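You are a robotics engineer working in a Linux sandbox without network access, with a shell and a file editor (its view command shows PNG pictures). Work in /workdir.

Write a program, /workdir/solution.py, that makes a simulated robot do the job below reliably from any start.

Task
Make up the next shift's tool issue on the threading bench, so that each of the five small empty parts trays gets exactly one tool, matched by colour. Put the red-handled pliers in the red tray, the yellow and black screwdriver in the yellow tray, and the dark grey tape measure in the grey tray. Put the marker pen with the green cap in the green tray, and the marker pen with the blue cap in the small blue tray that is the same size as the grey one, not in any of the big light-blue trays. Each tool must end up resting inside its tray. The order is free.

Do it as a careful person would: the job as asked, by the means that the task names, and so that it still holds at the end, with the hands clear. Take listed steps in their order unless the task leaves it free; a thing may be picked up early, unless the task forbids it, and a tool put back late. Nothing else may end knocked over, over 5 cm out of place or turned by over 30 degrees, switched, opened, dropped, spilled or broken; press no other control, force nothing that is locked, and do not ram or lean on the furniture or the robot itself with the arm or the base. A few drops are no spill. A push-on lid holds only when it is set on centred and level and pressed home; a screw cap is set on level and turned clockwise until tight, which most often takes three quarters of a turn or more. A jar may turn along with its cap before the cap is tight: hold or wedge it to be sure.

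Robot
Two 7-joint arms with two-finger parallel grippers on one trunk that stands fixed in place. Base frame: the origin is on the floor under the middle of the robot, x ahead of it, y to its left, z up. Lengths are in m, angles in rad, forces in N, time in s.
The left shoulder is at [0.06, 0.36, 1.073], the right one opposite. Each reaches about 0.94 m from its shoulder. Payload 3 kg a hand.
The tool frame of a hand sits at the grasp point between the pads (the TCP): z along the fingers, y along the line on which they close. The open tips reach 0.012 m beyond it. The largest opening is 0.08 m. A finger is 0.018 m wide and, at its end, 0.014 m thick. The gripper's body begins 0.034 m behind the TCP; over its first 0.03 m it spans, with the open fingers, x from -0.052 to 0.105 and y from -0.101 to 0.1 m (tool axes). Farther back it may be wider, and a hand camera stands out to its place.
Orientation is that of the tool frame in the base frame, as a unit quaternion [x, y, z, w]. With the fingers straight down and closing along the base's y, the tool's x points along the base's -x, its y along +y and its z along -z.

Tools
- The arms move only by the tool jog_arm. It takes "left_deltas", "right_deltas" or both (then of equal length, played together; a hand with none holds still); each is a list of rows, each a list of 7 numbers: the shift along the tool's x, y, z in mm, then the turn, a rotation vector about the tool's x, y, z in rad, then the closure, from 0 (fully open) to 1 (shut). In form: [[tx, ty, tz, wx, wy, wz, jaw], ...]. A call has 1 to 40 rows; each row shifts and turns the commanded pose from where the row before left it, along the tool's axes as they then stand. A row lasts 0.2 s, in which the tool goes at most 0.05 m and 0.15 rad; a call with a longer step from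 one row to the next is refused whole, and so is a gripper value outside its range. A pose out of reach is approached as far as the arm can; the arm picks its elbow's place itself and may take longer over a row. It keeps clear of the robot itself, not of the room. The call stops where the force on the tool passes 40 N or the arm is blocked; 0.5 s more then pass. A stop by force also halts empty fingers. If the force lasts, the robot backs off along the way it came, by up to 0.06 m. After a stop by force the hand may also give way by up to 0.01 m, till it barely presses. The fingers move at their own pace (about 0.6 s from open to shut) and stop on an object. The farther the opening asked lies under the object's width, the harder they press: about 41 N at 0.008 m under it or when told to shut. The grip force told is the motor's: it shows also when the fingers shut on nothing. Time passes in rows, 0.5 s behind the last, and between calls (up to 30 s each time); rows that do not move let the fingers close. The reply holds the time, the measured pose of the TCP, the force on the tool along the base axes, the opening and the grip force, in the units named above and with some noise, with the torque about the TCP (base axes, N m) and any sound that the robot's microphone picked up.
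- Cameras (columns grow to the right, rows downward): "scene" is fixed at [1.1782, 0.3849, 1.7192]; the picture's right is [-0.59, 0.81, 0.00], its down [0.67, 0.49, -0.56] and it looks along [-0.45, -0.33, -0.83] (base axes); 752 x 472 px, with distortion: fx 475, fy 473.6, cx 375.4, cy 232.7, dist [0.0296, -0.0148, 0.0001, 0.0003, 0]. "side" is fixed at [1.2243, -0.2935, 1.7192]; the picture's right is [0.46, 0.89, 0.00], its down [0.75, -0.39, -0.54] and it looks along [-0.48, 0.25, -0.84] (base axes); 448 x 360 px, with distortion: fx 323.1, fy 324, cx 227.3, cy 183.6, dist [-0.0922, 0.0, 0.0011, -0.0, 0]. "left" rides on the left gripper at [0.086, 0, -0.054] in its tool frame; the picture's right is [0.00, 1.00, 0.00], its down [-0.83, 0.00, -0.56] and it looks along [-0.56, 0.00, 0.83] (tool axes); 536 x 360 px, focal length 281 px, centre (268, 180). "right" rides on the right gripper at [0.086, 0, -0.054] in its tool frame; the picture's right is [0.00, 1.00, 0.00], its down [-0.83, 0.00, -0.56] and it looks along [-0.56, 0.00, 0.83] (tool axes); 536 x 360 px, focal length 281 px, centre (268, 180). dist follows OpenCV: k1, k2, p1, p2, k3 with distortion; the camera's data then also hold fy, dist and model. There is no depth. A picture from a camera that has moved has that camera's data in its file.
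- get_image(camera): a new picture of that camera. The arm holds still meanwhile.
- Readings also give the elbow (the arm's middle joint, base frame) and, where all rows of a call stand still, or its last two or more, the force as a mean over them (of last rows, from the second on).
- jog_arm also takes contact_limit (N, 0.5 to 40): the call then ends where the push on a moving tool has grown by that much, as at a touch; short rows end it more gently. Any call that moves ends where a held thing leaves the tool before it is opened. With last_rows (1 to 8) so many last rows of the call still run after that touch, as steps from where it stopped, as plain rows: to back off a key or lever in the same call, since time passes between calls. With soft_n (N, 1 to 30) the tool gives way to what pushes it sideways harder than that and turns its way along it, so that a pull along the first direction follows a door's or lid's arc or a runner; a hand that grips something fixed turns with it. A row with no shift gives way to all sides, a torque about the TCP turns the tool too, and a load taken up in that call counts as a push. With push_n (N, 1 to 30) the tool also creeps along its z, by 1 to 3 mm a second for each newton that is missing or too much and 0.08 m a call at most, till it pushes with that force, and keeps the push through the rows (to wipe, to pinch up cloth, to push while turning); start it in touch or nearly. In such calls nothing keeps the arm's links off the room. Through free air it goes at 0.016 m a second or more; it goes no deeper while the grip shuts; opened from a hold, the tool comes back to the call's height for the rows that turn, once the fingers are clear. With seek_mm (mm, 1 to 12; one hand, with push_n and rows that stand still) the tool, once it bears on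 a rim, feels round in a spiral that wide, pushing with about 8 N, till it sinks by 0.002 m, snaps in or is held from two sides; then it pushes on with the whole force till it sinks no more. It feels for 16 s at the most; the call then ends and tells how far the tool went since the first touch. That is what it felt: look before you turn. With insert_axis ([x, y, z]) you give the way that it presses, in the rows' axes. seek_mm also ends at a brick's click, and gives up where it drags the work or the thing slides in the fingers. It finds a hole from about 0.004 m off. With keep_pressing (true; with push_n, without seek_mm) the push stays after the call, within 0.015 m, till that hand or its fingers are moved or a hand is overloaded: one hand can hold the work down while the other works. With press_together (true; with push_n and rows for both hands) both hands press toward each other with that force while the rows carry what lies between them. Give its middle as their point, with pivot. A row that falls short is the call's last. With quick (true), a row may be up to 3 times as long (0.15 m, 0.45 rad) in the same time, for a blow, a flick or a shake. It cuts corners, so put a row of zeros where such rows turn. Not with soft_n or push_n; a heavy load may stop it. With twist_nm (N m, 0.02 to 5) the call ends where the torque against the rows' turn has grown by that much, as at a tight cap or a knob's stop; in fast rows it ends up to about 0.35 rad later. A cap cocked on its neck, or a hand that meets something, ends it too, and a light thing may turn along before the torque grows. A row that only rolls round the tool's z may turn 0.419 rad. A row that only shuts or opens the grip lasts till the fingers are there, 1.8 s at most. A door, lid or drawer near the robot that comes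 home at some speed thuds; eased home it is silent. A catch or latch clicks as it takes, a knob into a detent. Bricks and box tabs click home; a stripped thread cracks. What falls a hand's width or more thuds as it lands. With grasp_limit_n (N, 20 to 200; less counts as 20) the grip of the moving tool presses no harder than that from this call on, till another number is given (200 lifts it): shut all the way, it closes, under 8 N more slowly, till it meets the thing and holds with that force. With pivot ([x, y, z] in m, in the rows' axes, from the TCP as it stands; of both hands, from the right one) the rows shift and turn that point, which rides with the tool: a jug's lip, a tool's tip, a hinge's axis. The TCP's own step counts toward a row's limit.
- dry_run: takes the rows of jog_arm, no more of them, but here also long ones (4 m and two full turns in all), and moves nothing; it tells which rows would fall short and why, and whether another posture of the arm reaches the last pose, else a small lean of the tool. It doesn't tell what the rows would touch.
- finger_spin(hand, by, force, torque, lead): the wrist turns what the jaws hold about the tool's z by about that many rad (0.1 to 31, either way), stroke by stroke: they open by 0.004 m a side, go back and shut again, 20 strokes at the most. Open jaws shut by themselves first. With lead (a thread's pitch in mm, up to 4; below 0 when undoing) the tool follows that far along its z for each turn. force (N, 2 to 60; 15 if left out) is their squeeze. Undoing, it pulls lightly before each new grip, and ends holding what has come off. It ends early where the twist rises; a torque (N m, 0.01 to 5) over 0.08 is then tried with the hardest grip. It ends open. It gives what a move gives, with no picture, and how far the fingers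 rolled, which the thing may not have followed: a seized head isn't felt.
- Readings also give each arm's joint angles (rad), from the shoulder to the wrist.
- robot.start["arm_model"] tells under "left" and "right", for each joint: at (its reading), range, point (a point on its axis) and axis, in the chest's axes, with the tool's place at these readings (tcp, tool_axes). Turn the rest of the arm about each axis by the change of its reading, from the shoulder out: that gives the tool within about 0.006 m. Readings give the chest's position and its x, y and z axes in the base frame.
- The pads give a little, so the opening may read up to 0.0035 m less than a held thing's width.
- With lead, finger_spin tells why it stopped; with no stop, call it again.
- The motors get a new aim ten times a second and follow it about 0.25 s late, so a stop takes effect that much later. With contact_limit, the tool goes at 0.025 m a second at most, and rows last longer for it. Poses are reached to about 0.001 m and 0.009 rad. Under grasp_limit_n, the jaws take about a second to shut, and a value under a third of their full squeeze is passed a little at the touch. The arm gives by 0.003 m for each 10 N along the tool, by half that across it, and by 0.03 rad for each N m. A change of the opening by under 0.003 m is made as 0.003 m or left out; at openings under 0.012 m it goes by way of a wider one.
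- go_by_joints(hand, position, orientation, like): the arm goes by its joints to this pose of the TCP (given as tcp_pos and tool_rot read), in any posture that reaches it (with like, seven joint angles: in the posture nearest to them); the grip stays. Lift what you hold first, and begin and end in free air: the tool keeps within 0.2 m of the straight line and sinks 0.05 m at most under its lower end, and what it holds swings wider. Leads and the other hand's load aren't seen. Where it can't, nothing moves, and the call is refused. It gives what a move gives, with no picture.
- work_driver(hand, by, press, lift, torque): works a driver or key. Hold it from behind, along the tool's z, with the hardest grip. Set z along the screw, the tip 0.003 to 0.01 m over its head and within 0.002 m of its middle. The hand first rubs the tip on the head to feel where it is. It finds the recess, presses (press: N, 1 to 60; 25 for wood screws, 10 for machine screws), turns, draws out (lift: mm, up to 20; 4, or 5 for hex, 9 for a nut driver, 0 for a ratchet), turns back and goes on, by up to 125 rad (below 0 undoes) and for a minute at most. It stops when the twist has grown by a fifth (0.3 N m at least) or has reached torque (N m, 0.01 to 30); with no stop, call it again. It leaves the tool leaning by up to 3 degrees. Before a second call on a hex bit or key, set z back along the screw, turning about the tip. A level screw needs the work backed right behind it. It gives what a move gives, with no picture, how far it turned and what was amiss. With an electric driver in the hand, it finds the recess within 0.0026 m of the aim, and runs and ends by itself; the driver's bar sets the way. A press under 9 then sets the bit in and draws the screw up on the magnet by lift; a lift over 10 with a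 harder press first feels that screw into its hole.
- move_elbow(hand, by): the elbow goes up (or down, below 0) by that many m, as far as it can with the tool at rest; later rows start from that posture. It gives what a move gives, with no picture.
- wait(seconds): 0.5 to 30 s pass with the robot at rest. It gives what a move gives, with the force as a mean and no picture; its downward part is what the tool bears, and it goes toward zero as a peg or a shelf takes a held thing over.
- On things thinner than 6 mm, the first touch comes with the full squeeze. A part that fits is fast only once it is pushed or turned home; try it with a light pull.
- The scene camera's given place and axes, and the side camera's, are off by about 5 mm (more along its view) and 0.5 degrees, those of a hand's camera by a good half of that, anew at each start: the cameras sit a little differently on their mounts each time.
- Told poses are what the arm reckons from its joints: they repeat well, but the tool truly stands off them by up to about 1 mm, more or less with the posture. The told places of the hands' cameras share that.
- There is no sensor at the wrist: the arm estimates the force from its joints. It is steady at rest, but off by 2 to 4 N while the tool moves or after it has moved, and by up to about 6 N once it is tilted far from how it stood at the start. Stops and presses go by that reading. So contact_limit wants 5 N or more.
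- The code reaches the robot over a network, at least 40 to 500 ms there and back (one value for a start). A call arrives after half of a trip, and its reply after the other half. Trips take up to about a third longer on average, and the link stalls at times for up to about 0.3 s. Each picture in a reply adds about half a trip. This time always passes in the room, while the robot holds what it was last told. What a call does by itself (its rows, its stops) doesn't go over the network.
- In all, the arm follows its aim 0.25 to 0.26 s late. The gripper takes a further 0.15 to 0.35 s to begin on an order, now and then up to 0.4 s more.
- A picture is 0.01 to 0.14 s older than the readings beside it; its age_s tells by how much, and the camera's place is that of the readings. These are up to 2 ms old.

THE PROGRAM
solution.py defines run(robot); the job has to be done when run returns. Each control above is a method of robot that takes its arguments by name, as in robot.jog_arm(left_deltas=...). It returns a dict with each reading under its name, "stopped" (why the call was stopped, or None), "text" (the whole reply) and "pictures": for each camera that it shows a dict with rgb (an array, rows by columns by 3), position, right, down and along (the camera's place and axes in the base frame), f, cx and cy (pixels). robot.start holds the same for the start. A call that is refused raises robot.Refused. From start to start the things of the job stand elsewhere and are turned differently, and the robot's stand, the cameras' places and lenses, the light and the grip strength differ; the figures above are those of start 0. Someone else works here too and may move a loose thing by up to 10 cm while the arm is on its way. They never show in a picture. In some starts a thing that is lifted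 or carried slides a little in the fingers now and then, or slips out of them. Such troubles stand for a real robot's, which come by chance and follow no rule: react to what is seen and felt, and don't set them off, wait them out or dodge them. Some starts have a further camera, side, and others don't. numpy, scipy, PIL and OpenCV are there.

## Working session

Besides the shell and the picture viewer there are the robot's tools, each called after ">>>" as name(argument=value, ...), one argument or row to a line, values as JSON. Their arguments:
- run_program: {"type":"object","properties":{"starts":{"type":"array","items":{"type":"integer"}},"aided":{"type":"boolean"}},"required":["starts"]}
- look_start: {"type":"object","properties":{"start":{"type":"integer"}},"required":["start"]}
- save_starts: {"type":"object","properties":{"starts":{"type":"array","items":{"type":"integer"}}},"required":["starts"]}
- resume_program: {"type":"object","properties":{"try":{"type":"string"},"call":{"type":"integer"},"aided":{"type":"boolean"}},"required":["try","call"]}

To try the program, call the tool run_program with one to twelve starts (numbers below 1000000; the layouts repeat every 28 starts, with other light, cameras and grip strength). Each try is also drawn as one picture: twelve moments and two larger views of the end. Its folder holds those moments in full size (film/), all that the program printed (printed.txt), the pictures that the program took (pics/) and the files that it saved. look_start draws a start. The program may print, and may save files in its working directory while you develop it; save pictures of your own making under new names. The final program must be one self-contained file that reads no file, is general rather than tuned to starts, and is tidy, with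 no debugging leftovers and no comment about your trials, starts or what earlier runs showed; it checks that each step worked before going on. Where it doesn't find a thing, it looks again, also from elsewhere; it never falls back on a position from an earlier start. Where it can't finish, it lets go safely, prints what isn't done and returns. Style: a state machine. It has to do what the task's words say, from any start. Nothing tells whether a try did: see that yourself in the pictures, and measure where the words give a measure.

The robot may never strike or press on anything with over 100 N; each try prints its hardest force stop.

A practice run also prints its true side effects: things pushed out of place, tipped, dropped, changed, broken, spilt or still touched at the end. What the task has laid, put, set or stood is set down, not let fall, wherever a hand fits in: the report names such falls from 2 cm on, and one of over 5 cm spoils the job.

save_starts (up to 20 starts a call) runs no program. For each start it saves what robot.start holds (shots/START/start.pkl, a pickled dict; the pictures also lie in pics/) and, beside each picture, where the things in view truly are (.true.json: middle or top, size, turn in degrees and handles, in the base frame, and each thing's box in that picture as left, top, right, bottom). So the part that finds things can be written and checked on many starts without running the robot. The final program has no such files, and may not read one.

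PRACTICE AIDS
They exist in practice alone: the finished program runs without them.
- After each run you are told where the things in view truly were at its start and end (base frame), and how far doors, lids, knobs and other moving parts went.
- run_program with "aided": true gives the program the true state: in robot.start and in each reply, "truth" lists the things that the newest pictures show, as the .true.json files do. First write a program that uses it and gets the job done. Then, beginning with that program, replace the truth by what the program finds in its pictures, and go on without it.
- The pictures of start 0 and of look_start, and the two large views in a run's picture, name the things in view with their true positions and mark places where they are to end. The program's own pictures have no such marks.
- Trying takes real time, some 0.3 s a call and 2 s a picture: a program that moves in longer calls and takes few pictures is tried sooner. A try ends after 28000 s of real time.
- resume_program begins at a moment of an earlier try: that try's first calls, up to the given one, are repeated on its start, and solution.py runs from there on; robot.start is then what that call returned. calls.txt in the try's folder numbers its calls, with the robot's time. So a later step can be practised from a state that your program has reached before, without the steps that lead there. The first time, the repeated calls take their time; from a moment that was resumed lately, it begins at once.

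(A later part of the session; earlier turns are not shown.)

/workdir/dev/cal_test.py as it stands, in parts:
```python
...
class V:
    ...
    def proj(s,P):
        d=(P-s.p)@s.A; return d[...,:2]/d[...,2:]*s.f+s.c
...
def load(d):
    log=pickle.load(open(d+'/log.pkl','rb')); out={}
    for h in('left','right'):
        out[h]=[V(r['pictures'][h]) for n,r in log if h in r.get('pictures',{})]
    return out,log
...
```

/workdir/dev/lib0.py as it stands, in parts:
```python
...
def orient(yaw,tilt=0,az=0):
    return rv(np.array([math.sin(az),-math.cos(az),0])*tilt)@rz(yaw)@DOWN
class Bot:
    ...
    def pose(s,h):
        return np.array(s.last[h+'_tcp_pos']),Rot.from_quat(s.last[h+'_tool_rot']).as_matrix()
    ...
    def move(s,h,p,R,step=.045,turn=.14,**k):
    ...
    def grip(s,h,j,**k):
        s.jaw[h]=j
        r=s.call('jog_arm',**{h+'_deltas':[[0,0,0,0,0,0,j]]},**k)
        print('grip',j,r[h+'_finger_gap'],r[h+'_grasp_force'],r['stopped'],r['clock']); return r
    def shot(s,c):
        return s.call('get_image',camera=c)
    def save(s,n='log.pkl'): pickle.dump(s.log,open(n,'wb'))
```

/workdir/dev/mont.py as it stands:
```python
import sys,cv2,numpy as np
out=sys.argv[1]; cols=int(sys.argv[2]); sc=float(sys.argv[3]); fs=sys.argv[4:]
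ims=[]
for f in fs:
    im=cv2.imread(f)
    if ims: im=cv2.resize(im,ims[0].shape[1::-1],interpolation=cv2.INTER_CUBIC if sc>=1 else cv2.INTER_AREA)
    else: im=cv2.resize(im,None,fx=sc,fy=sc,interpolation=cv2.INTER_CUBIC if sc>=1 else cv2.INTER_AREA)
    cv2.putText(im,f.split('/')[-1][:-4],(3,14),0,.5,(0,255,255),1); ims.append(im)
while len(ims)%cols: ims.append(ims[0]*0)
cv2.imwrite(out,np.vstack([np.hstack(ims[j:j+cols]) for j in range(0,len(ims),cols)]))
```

View /workdir/v/a.png

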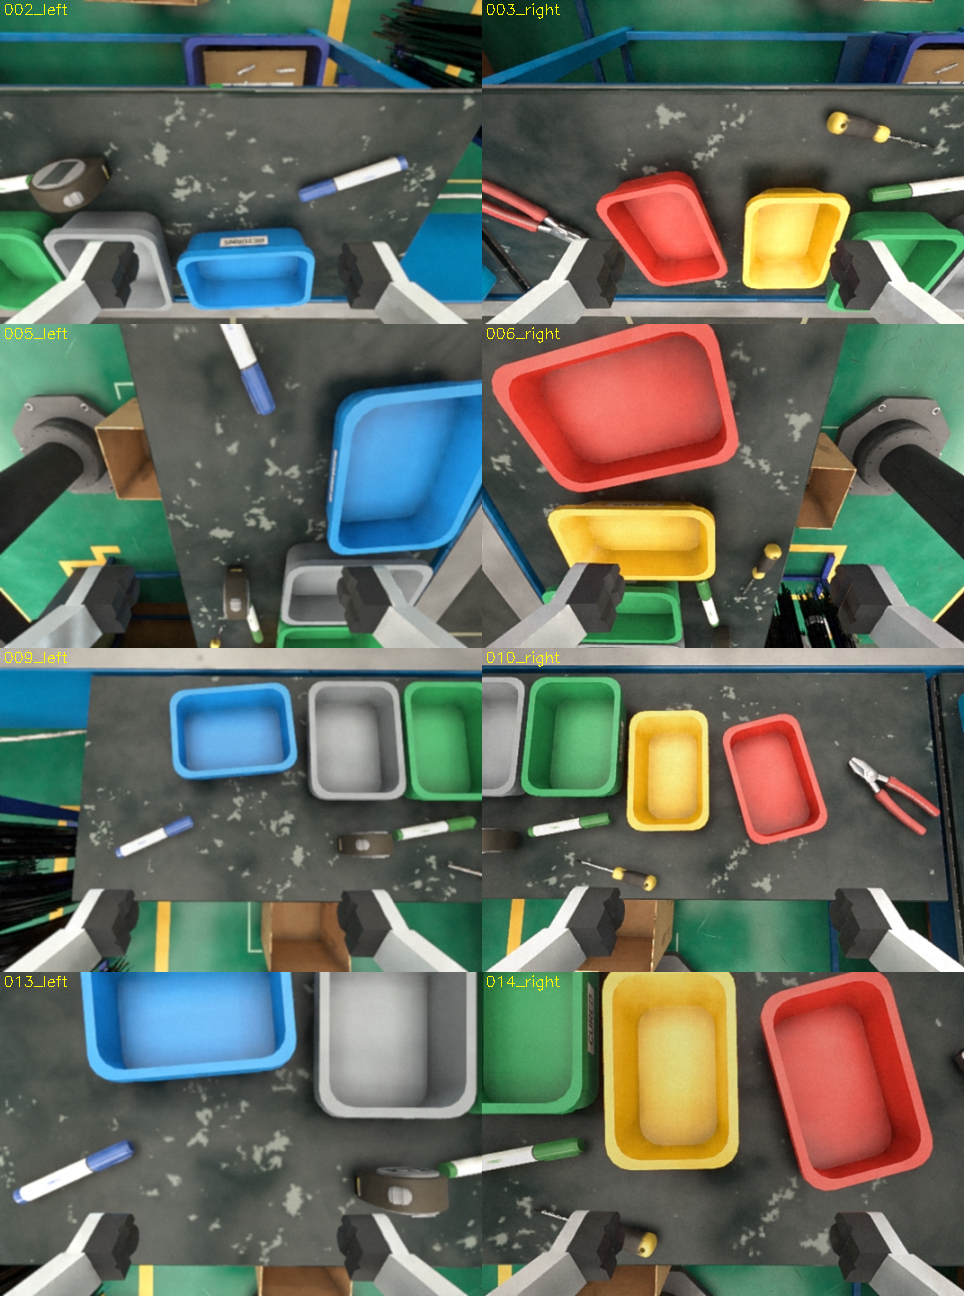

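```bash
cd /workdir/dev; cat > e5.py <<'E'
def run(robot):
    b=Bot(robot)
    def tr(name):
        for t in b.last.get('truth',[]):
            if name in t['name']: print('   ',t['name'],t['centre'],t['yaw'],t['tilt'],t['foot_top_z'])
    def via(h,y0,y1,p):
        for a in np.linspace(y0,y1,3)[1:]: b.move(h,p,orient(a))
    def pp(h,name,g,yaw0,yaw,gap,pl,yaw2,tilt=0,az=0,t0=0,az0=0):
        g=np.array(g); pl=np.array(pl)
        via(h,yaw0,yaw,[g[0]-.02,g[1],.9])
        R=orient(yaw,t0,az0); b.grip(h,1-(gap+.016)/.08)
        b.move(h,g+[0,0,.1],R); b.shot(h)
        b.move(h,g+[0,0,.02],R); b.move(h,g,R,step=.003,contact_limit=6); print(name,'at',b.pose(h)[0],b.last['stopped']); b.shot(h)
        b.grip(h,1); b.move(h,g+[0,0,.09],R,step=.02); b.shot(h); tr(name); print(b.last[h+'_finger_gap'],b.last[h+'_wrist_force'],b.last[h+'_moment'])
        R=orient(yaw2,tilt,az)
        b.move(h,pl+[0,0,.09],R,step=.02,turn=.1); b.shot(h); tr(name)
        b.move(h,pl+[0,0,.04],R,step=.02); b.move(h,pl,R,step=.003,contact_limit=6); print('down',b.pose(h)[0],b.last['stopped'] is not None); b.shot(h); tr(name)
        b.grip(h,1-(gap+.008)/.08); b.move(h,pl+[0,0,.1],R,step=.02); b.shot(h); tr(name)
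        b.move(h,[pl[0]-.1,pl[1],.92],orient(yaw2))
    r=math.radians
    pp('right','pliers',[.6995,-.341,.764],0,r(90),.025,[.8412,-.4247,.765],r(96))
    # screwdriver: tip toward 118 deg
    c=np.array([.681,-.059])-.045*np.array([math.cos(r(118)),math.sin(r(118))])
    d=np.array([.91,-.148])-.045*np.array([math.cos(r(49)),math.sin(r(49))])
    pp('right','screw',[*c,.765],r(96),r(118),.023,[*d,.768],r(49),.35,r(20))
    b.move('right',[.55,-.4,1.0],orient(.8))
    pp('left','tape',[.669,.238,.793],0,r(-25),.042,[.84,.21,.793],0)
    c=np.array([.674,.107])-.04*np.array([math.cos(r(43)),math.sin(r(43))])
    pp('left','marker',[*c,.767],0,r(43-180),.018,[.832,.07,.769],r(-180),.3,r(0),.3,r(43))
    b.move('left',[.68,.3,1.11],orient(-3.14,.72)); b.shot('left')
    via('right',.8,3.14,[.6,-.3,1.05]); b.move('right',[.68,-.3,1.11],orient(3.14,.72)); b.shot('right'); b.shot('scene')
    b.save()
E
cat lib0.py e5.py > ../solution.py
```

```text
(no output)
```

>>> run_program(
  starts=[13],
  aided=true,
)

```text
start 13: the program ran to its end; ended at 113 s after 88 calls; force stops 0; side effects: none; picture: runs/008_start13/film.png
truly, at the start (base frame, m): pliers middle [0.692, -0.291, 0.758], turned -90.0 degrees; parts tray middle [0.836, -0.375, 0.77], turned -84.0 degrees; cross screwdriver middle [0.681, -0.059, 0.761], turned 118.0 degrees; parts tray middle [0.91, -0.148, 0.77], turned 49.0 degrees; marker pen middle [0.674, 0.107, 0.759], turned 43.0 degrees; parts tray middle [0.88, 0.05, 0.775], turned 0.0 degrees; tape measure middle [0.669, 0.238, 0.783], turned -25.0 degrees; parts tray middle [0.88, 0.21, 0.775], turned 0.0 degrees; marker pen middle [0.803, 0.588, 0.759], turned -179.0 degrees; parts tray middle [0.769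, 0.383, 0.775], turned 176.0 degrees
truly, at the end (base frame, m): pliers middle [0.828, -0.376, 0.762], turned -84.0 degrees; parts tray middle [0.836, -0.375, 0.77], turned -84.0 degrees; cross screwdriver middle [0.914, -0.141, 0.765], turned 51.0 degrees; parts tray middle [0.909, -0.147, 0.77], turned 49.0 degrees; marker pen middle [0.872, 0.071, 0.763], turned 0.0 degrees; parts tray middle [0.88, 0.05, 0.775], turned 0.0 degrees; tape measure middle [0.84, 0.21, 0.787], turned 0.0 degrees; parts tray middle [0.88, 0.21, 0.775], turned 0.0 degrees; marker pen middle [0.803, 0.588, 0.759], turned -179.0 degrees; parts tray middle [0.769, 0.383, 0.775], turned 176.0 degrees
grip 0.48750000000000004 0.041 0.1 None 4.8
pliers at [ 0.6994 -0.341   0.764 ] None
grip 1 0.0232 43.9 None 10.2
    pliers [0.692, -0.291, 0.847] -90.0 1 [0.836, 0.857]
0.0232 [0.5, 0.1, -3.5] [-0.12, 0.05, -0.08]
    pliers [0.829, -0.375, 0.846] -84.0 5 [0.831, 0.861]
down [ 0.841  -0.4252  0.7683] True
    pliers [0.828, -0.376, 0.762] -84.0 1 [0.753, 0.771]
grip 0.5874999999999999 0.0332 0.1 None 20.5
    pliers [0.828, -0.376, 0.762] -84.0 1 [0.752, 0.771]
grip 0.5125 0.0392 0.1 None 29.4
screw at [ 0.7026 -0.0995  0.7637] None
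grip 1 0.0223 44.0 None 35.1
    cross screwdriver [0.68, -0.059, 0.851] 119.0 1 [0.839, 0.862]
0.0223 [0.3, -0.5, -1.5] [0.01, 0.1, -0.1]
    cross screwdriver [0.909, -0.147, 0.869] 51.0 20 [0.835, 0.902]
down [ 0.8817 -0.1824  0.7723] True
    cross screwdriver [0.91, -0.148, 0.783] 51.0 20 [0.75, 0.816]
grip 0.6125 0.0311 0.0 None 47.0
    cross screwdriver [0.914, -0.141, 0.765] 51.0 22 [0.75, 0.779]
grip 0.275 0.058 0.0 None 56.8
tape at [0.6694 0.2381 0.7924] None
grip 1 0.0321 44.2 None 63.1
    tape measure [0.669, 0.239, 0.873] -25.0 1 [0.839, 0.907]
0.0321 [0.9, -0.5, -1.3] [0.06, 0.17, -0.28]
    tape measure [0.839, 0.209, 0.875] 0.0 0 [0.841, 0.909]
down [0.8407 0.2104 0.7971] True
    tape measure [0.84, 0.211, 0.788] 1.0 0 [0.754, 0.821]
grip 0.375 0.05 0.0 None 73.5
    tape measure [0.84, 0.21, 0.787] 0.0 1 [0.754, 0.821]
grip 0.575 0.034 0.0 None 82.5
marker at [0.6446 0.0802 0.7661] None
grip 1 0.0157 43.8 None 88.5
    marker pen [0.675, 0.106, 0.849] 44.0 0 [0.84, 0.859]
    marker pen [0.803, 0.588, 0.759] -179.0 0 [0.75, 0.768]
0.0157 [1.1, -0.7, 0.5] [0.04, 0.22, -0.05]
    marker pen [0.871, 0.069, 0.853] 0.0 0 [0.844, 0.863]
    marker pen [0.803, 0.588, 0.759] -179.0 0 [0.75, 0.768]
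down [0.8329 0.0708 0.7728] True
    marker pen [0.872, 0.07, 0.765] 1.0 0 [0.756, 0.775]
    marker pen [0.803, 0.588, 0.759] -179.0 0 [0.75, 0.768]
grip 0.675 0.0258 0.1 None 99.6
    marker pen [0.872, 0.071, 0.763] 0.0 0 [0.754, 0.772]
    marker pen [0.803, 0.588, 0.759] -179.0 0 [0.75, 0.768]
```

```bash
cd /workdir; P=$(ls -d runs/*|tail -1); cut -c1-250 $P/printed.txt | head -30; python3 dev/mont.py v/a.png 4 0.7 $(ls $P/pics/*.png | grep -v 000_)
```

```text
grip 0.48750000000000004 0.041 0.1 None 4.8
pliers at [ 0.6994 -0.341   0.764 ] None
grip 1 0.0232 43.9 None 10.2
    pliers [0.692, -0.291, 0.847] -90.0 1 [0.836, 0.857]
0.0232 [0.5, 0.1, -3.5] [-0.12, 0.05, -0.08]
    pliers [0.829, -0.375, 0.846] -84.0 5 [0.831, 0.861]
down [ 0.841  -0.4252  0.7683] True
    pliers [0.828, -0.376, 0.762] -84.0 1 [0.753, 0.771]
grip 0.5874999999999999 0.0332 0.1 None 20.5
    pliers [0.828, -0.376, 0.762] -84.0 1 [0.752, 0.771]
grip 0.5125 0.0392 0.1 None 29.4
screw at [ 0.7026 -0.0995  0.7637] None
grip 1 0.0223 44.0 None 35.1
    cross screwdriver [0.68, -0.059, 0.851] 119.0 1 [0.839, 0.862]
0.0223 [0.3, -0.5, -1.5] [0.01, 0.1, -0.1]
    cross screwdriver [0.909, -0.147, 0.869] 51.0 20 [0.835, 0.902]
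down [ 0.8817 -0.1824  0.7723] True
    cross screwdriver [0.91, -0.148, 0.783] 51.0 20 [0.75, 0.816]
grip 0.6125 0.0311 0.0 None 47.0
    cross screwdriver [0.914, -0.141, 0.765] 51.0 22 [0.75, 0.779]
grip 0.275 0.058 0.0 None 56.8
tape at [0.6694 0.2381 0.7924] None
grip 1 0.0321 44.2 None 63.1
    tape measure [0.669, 0.239, 0.873] -25.0 1 [0.839, 0.907]
0.0321 [0.9, -0.5, -1.3] [0.06, 0.17, -0.28]
    tape measure [0.839, 0.209, 0.875] 0.0 0 [0.841, 0.909]
down [0.8407 0.2104 0.7971] True
    tape measure [0.84, 0.211, 0.788] 1.0 0 [0.754, 0.821]
grip 0.375 0.05 0.0 None 73.5
    tape measure [0.84, 0.21, 0.787] 0.0 1 [0.754, 0.821]
```

View /workdir/v/a.png

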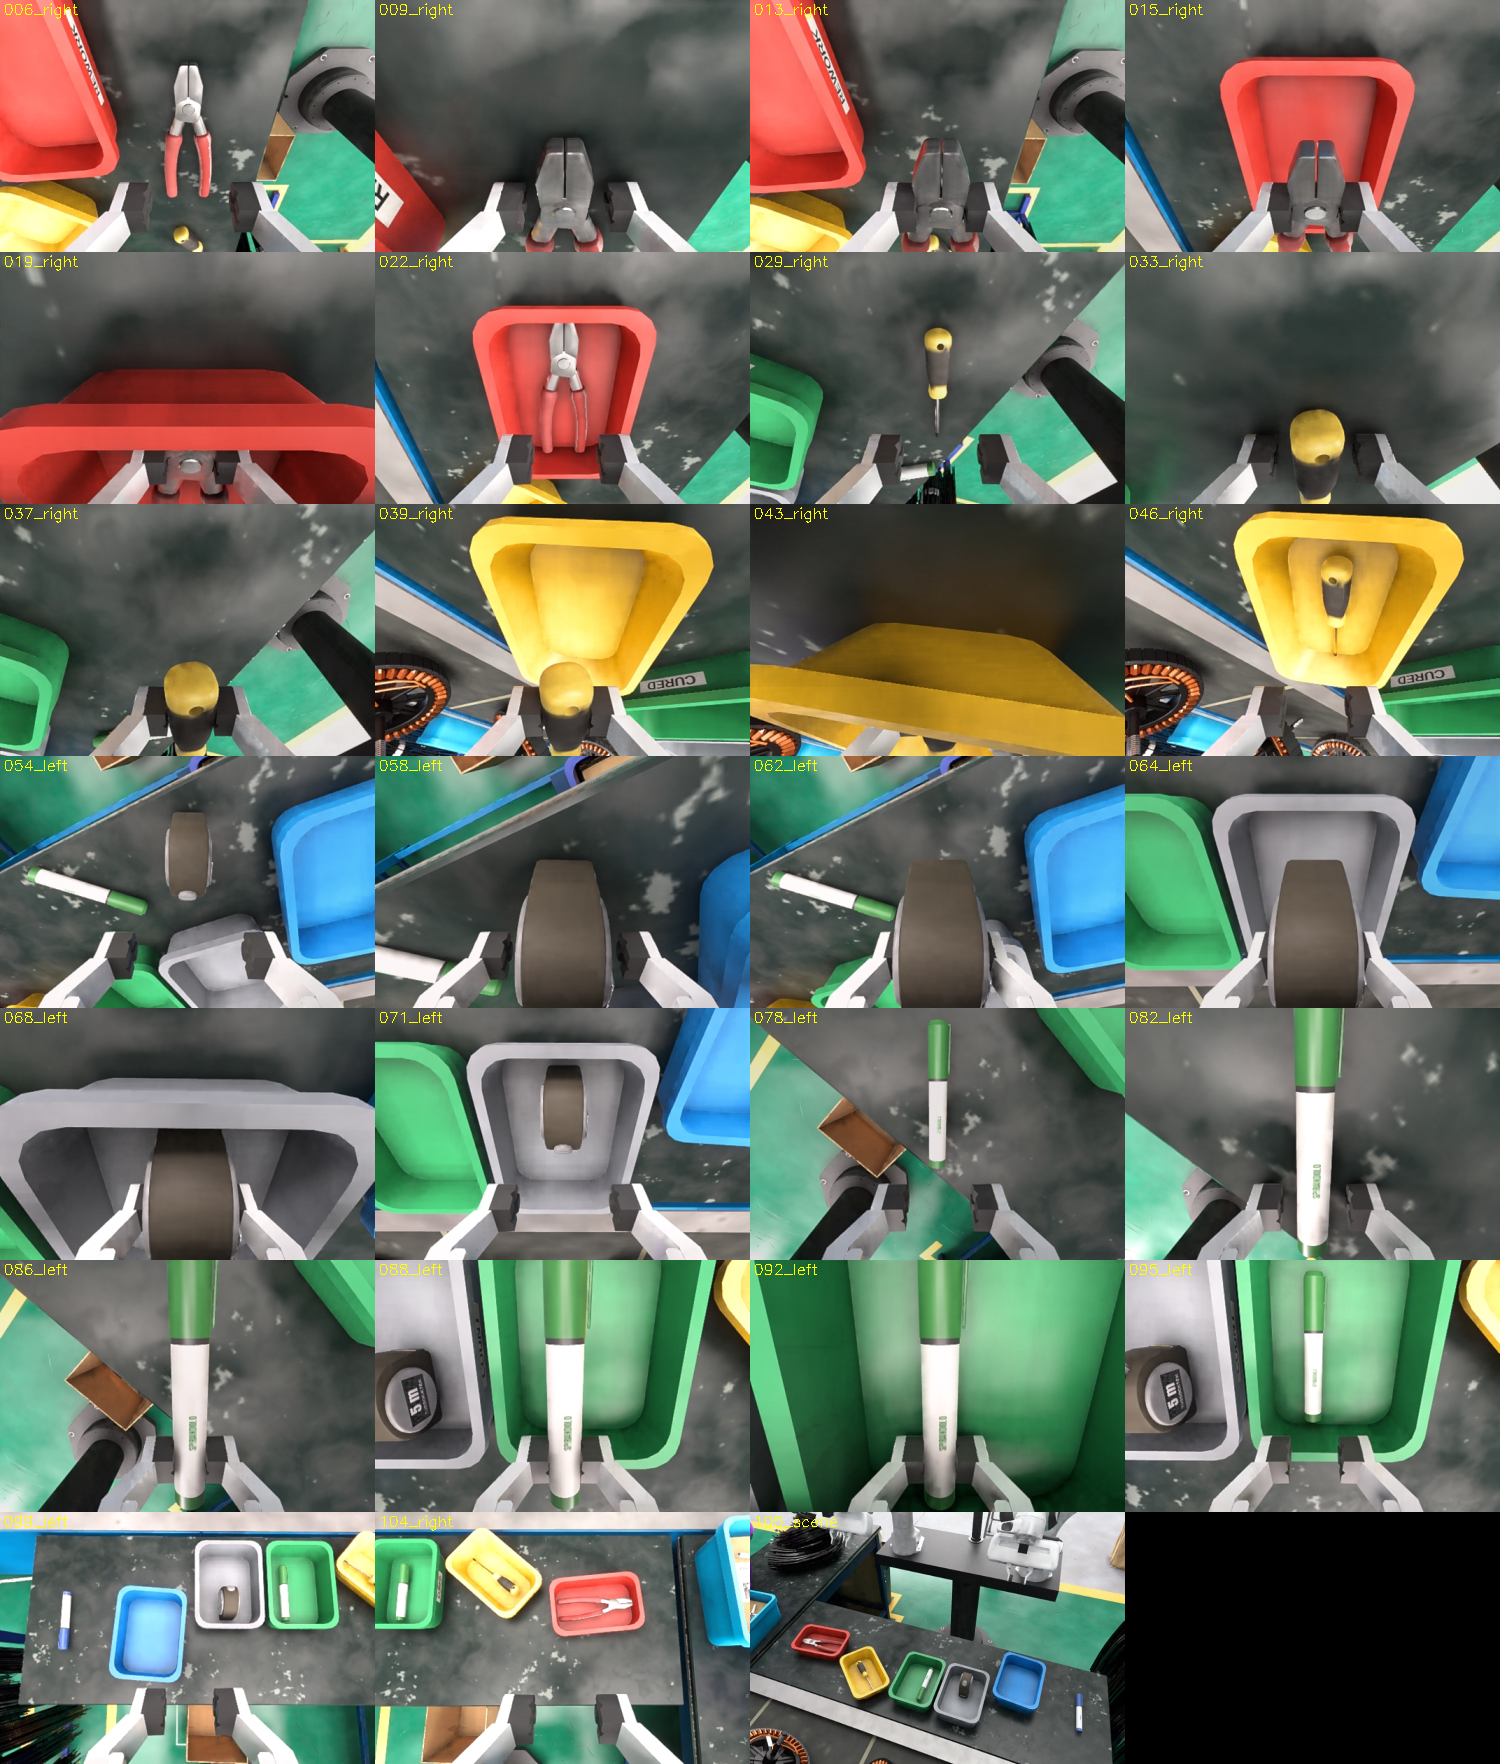

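```bash
cd /workdir/dev; cat > env.py <<'E'
import pickle,json,glob,numpy as np,cv2
xs=np.arange(.2,1.15,.01); ys=np.arange(.5,1.0,.01); zs=np.arange(.76,1.2,.01)
G=np.stack(np.meshgrid(xs,ys,zs,indexing='ij'),-1); G2=G*[1,-1,1]
cnt=np.zeros(G.shape[:3]); seen=cnt.copy(); c2=cnt.copy(); s2=cnt.copy()
for i in range(28):
    s=pickle.load(open(f'../shots/{i}/start.pkl','rb'))
    ty=[t['centre'][1] for f in glob.glob(f'../shots/{i}/pics/*.true.json') for t in json.load(open(f))['things'] if t['name']=='parts tray' and t['centre'][0]==.88 and t['yaw']==0]
    if not ty: continue
    sh=[d for d in (-.05,0,.05) if all(min(abs(y-d-n) for n in(-.31,-.16,0,.16,.32))<.002 for y in ty)][0]
    for c,p in s['pictures'].items():
        im=cv2.blur(p['rgb'],(3,3)).astype(int); H,W=im.shape[:2]
        for g,cn,se,side in((G,cnt,seen,1),(G2,c2,s2,-1)):
            d=g+[0,sh,0]-p['position']; z=d@p['along']; x=d@p['right']/z; y=d@p['down']/z
            k=p.get('dist',[0,0]); r=x*x+y*y; f=1+k[0]*r+k[1]*r*r
            u=(x*f*p['f']+p['cx']).astype(int); v=(y*f*p['f']+p['cy']).astype(int); ok=(z>.05)&(u>=0)&(u<W)&(v>=0)&(v<H)&(r<1.3)
            if c in('left','right'): ok&=v<255
            px=im[v.clip(0,H-1),u.clip(0,W-1)]
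            if side>0: free=((px[...,1]-px[...,0]>35)&(px[...,1]>80))|((px[...,2]-px[...,0]>60))|(px.min(-1)>150)
            else: free=~((px[...,2]-px[...,0]>40)|(px[...,0]>110))
            cn+=ok&free; se+=ok
for name,cn,se,th in(('left rack',cnt,seen,.07),('right blue tray',c2,s2,.12)):
    occ=(cn<=th*se)&(se>12); print(name)
    for j in range(8,34,2):
        col=occ[:,j,:]; print(f'{ys[j]:.2f}',' '.join(f'{int(round(zs[np.where(col[i])[0].max()]*100)):3d}' if col[i].any() else '  .' for i in range(20,len(xs),4)))
print('    ',' '.join(f'{int(round(x*100)):3d}' for x in xs[20::4]))
# tape side profile and bench ortho
from cal_test import *
import meas
P='../runs/003_start13/pics/'; c=meas.load('../runs/004_start13/pics/053_left.png'); c2=meas.load(P+'041_left.png')
out=[]
for cam,yy in((c,-.016),(c2,.016)):
    u,w=np.meshgrid(np.arange(-.05,.05,.0003),np.arange(.08,-.01,-.0003)); a=np.radians(-25)
    Q=np.stack([.669+u*np.cos(a)-yy*np.sin(a),.238+u*np.sin(a)+yy*np.cos(a),.75+w],-1); q=(meas.proj(cam,Q)-.5).astype('f4')
    im=cv2.convertScaleAbs(cv2.remap(cam['rgb'],q,None,cv2.INTER_CUBIC),alpha=1.7)
    im[::33,::3]=(255,255,0); im[::3,::33]=(255,255,0); out.append(im)
vs,log=load('../runs/007_start28'); g=np.stack([*np.meshgrid(np.arange(.5,1.1,.0025),np.arange(-.833,.833,.0025),indexing='ij'),np.full((240,667),.75)],-1)
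o=[cv2.remap(vs[h][-1].rgb,vs[h][-1].proj(g).astype('f4'),None,cv2.INTER_LINEAR) for h in('right','left')]
o=np.where((g[...,1]<0)[...,None],*o)[...,::-1].copy(); o[::40,::2]=255; o[::2,13::40]=255
cv2.imwrite('../v/a.png',np.vstack([np.hstack(out)[:,:667],o]))
E
python3 env.py
```

```text
left rack
0.58   .   .   .   .   .   .  79  79  79  79  79  78  77  77  77  77   . 119 119
0.60   .   .   .   .   .   .  77  77  77   .  77  77  76  76  76  76   . 118 119
0.62   .   .   .   .   .   .  76  76   .   .   .   .   .   .   .   .   . 118 119
0.64   .   .   .   .   .   .   .   .   .   .   .   .   .   .   .   .   . 118 119
0.66   .   .   .   .   .   .   .   .   .   .   .   .   .   .   .   .   . 117 116
0.68   .   .   .  84  86  85  85  77   .   .   .   .   .   .   .   .   . 119 117
0.70   .  82  83  85  85  84  84  82  85  79   .   .   .   .   .   .   . 119 115
0.72  80  84  83  84  82  83  83  81  85  83   .   .   .   .   .   .   . 118 115
0.74  86  85  82  84  81  83  85  80  84   .   .   .   .   .   .   .   . 118 113
0.76  84  83  82  83  82  82  82  78  83  76   .   .   .   .   .   .   . 116 113
0.78  85  85  81  83  81  82  83  77  83  77   .   .   .   .   .   .   . 115 112
0.80  85  80  80  82  79  81  82  76  81  76   .   .   .   .   .   .   . 115 111
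0.82  80  81  80  82  78  80  81   .  81   .   .   .   .   .   .   .   . 115 110
right blue tray
0.58   .   .   .   .   .   .   .   .   .   .   .   .   .   .   .   .   .  78   .
0.60   .   .   .   .   .   .   .   .   .   .   .   .   .   .   .   .   .  78   .
0.62   .   .   .   .   .   .   .   .   .   .   .   .   .   .   .   .  76  78   .
0.64   .   .   .   .   .   .   .   .   .   .   .   .   .   .   .   .   .  77   .
0.66   .   .   .   .   .   .   .   .   .   .   .   .   .   .   .   .   .  76   .
0.68   .   .   .   .   .   .   .   .   .   .  84  86  88  89  92  95   .  76   .
0.70   .   .   .   .   .   .   .   .   .  87  89  91  94  94  94   .   .  77   .
0.72   .   .   .   .   .   .   .   .   .  87  91  91  92  93  92   .   .  77   .
0.74   .   .   .   .   .   .   .   .   .  87  91  91  91  91  91   .   .  76   .
0.76   .   .   .   .   .   .   .   .   .  87  91  90  90  90  90   .   .  77   .
0.78   .   .   .   .   .   .   .   .   .  87  89 111  89  89  89  87   .  76   .
0.80   .   .   .   .   .   .   .   .   .  87  89 112  88  88  88  87   .   .   .
0.82   .   .   .   .   .   .   .   . 111 114 113 113  87  87  87  86   .   .   .
      40  44  48  52  56  60  64  68  72  76  80  84  88  92  96 100 104 108 112Traceback (most recent call last):
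  File "/workdir/dev/env.py", line 36, in <module>
    vs,log=load('../runs/007_start28'); g=np.stack([*np.meshgrid(np.arange(.5,1.1,.0025),np.arange(-.833,.833,.0025),indexing='ij'),np.full((240,667),.75)],-1)
                                          ~~~~~~~~^^^^^^^^^^^^^^^^^^^^^^^^^^^^^^^^^^^^^^^^^^^^^^^^^^^^^^^^^^^^^^^^^^^^^^^^^^^^^^^^^^^^^^^^^^^^^^^^^^^^^^^^^^^^^
    raise ValueError('all input arrays must have the same shape')
ValueError: all input arrays must have the same shape
```

```bash
cd /workdir/dev; sed -i 's/np.arange(.5,1.1,.0025),np.arange(-.833,.833,.0025)/.5+.0025*np.arange(240),-.8325+.0025*np.arange(667)/' env.py; python3 env.py >/dev/null && echo ok
```

```text
ok
```

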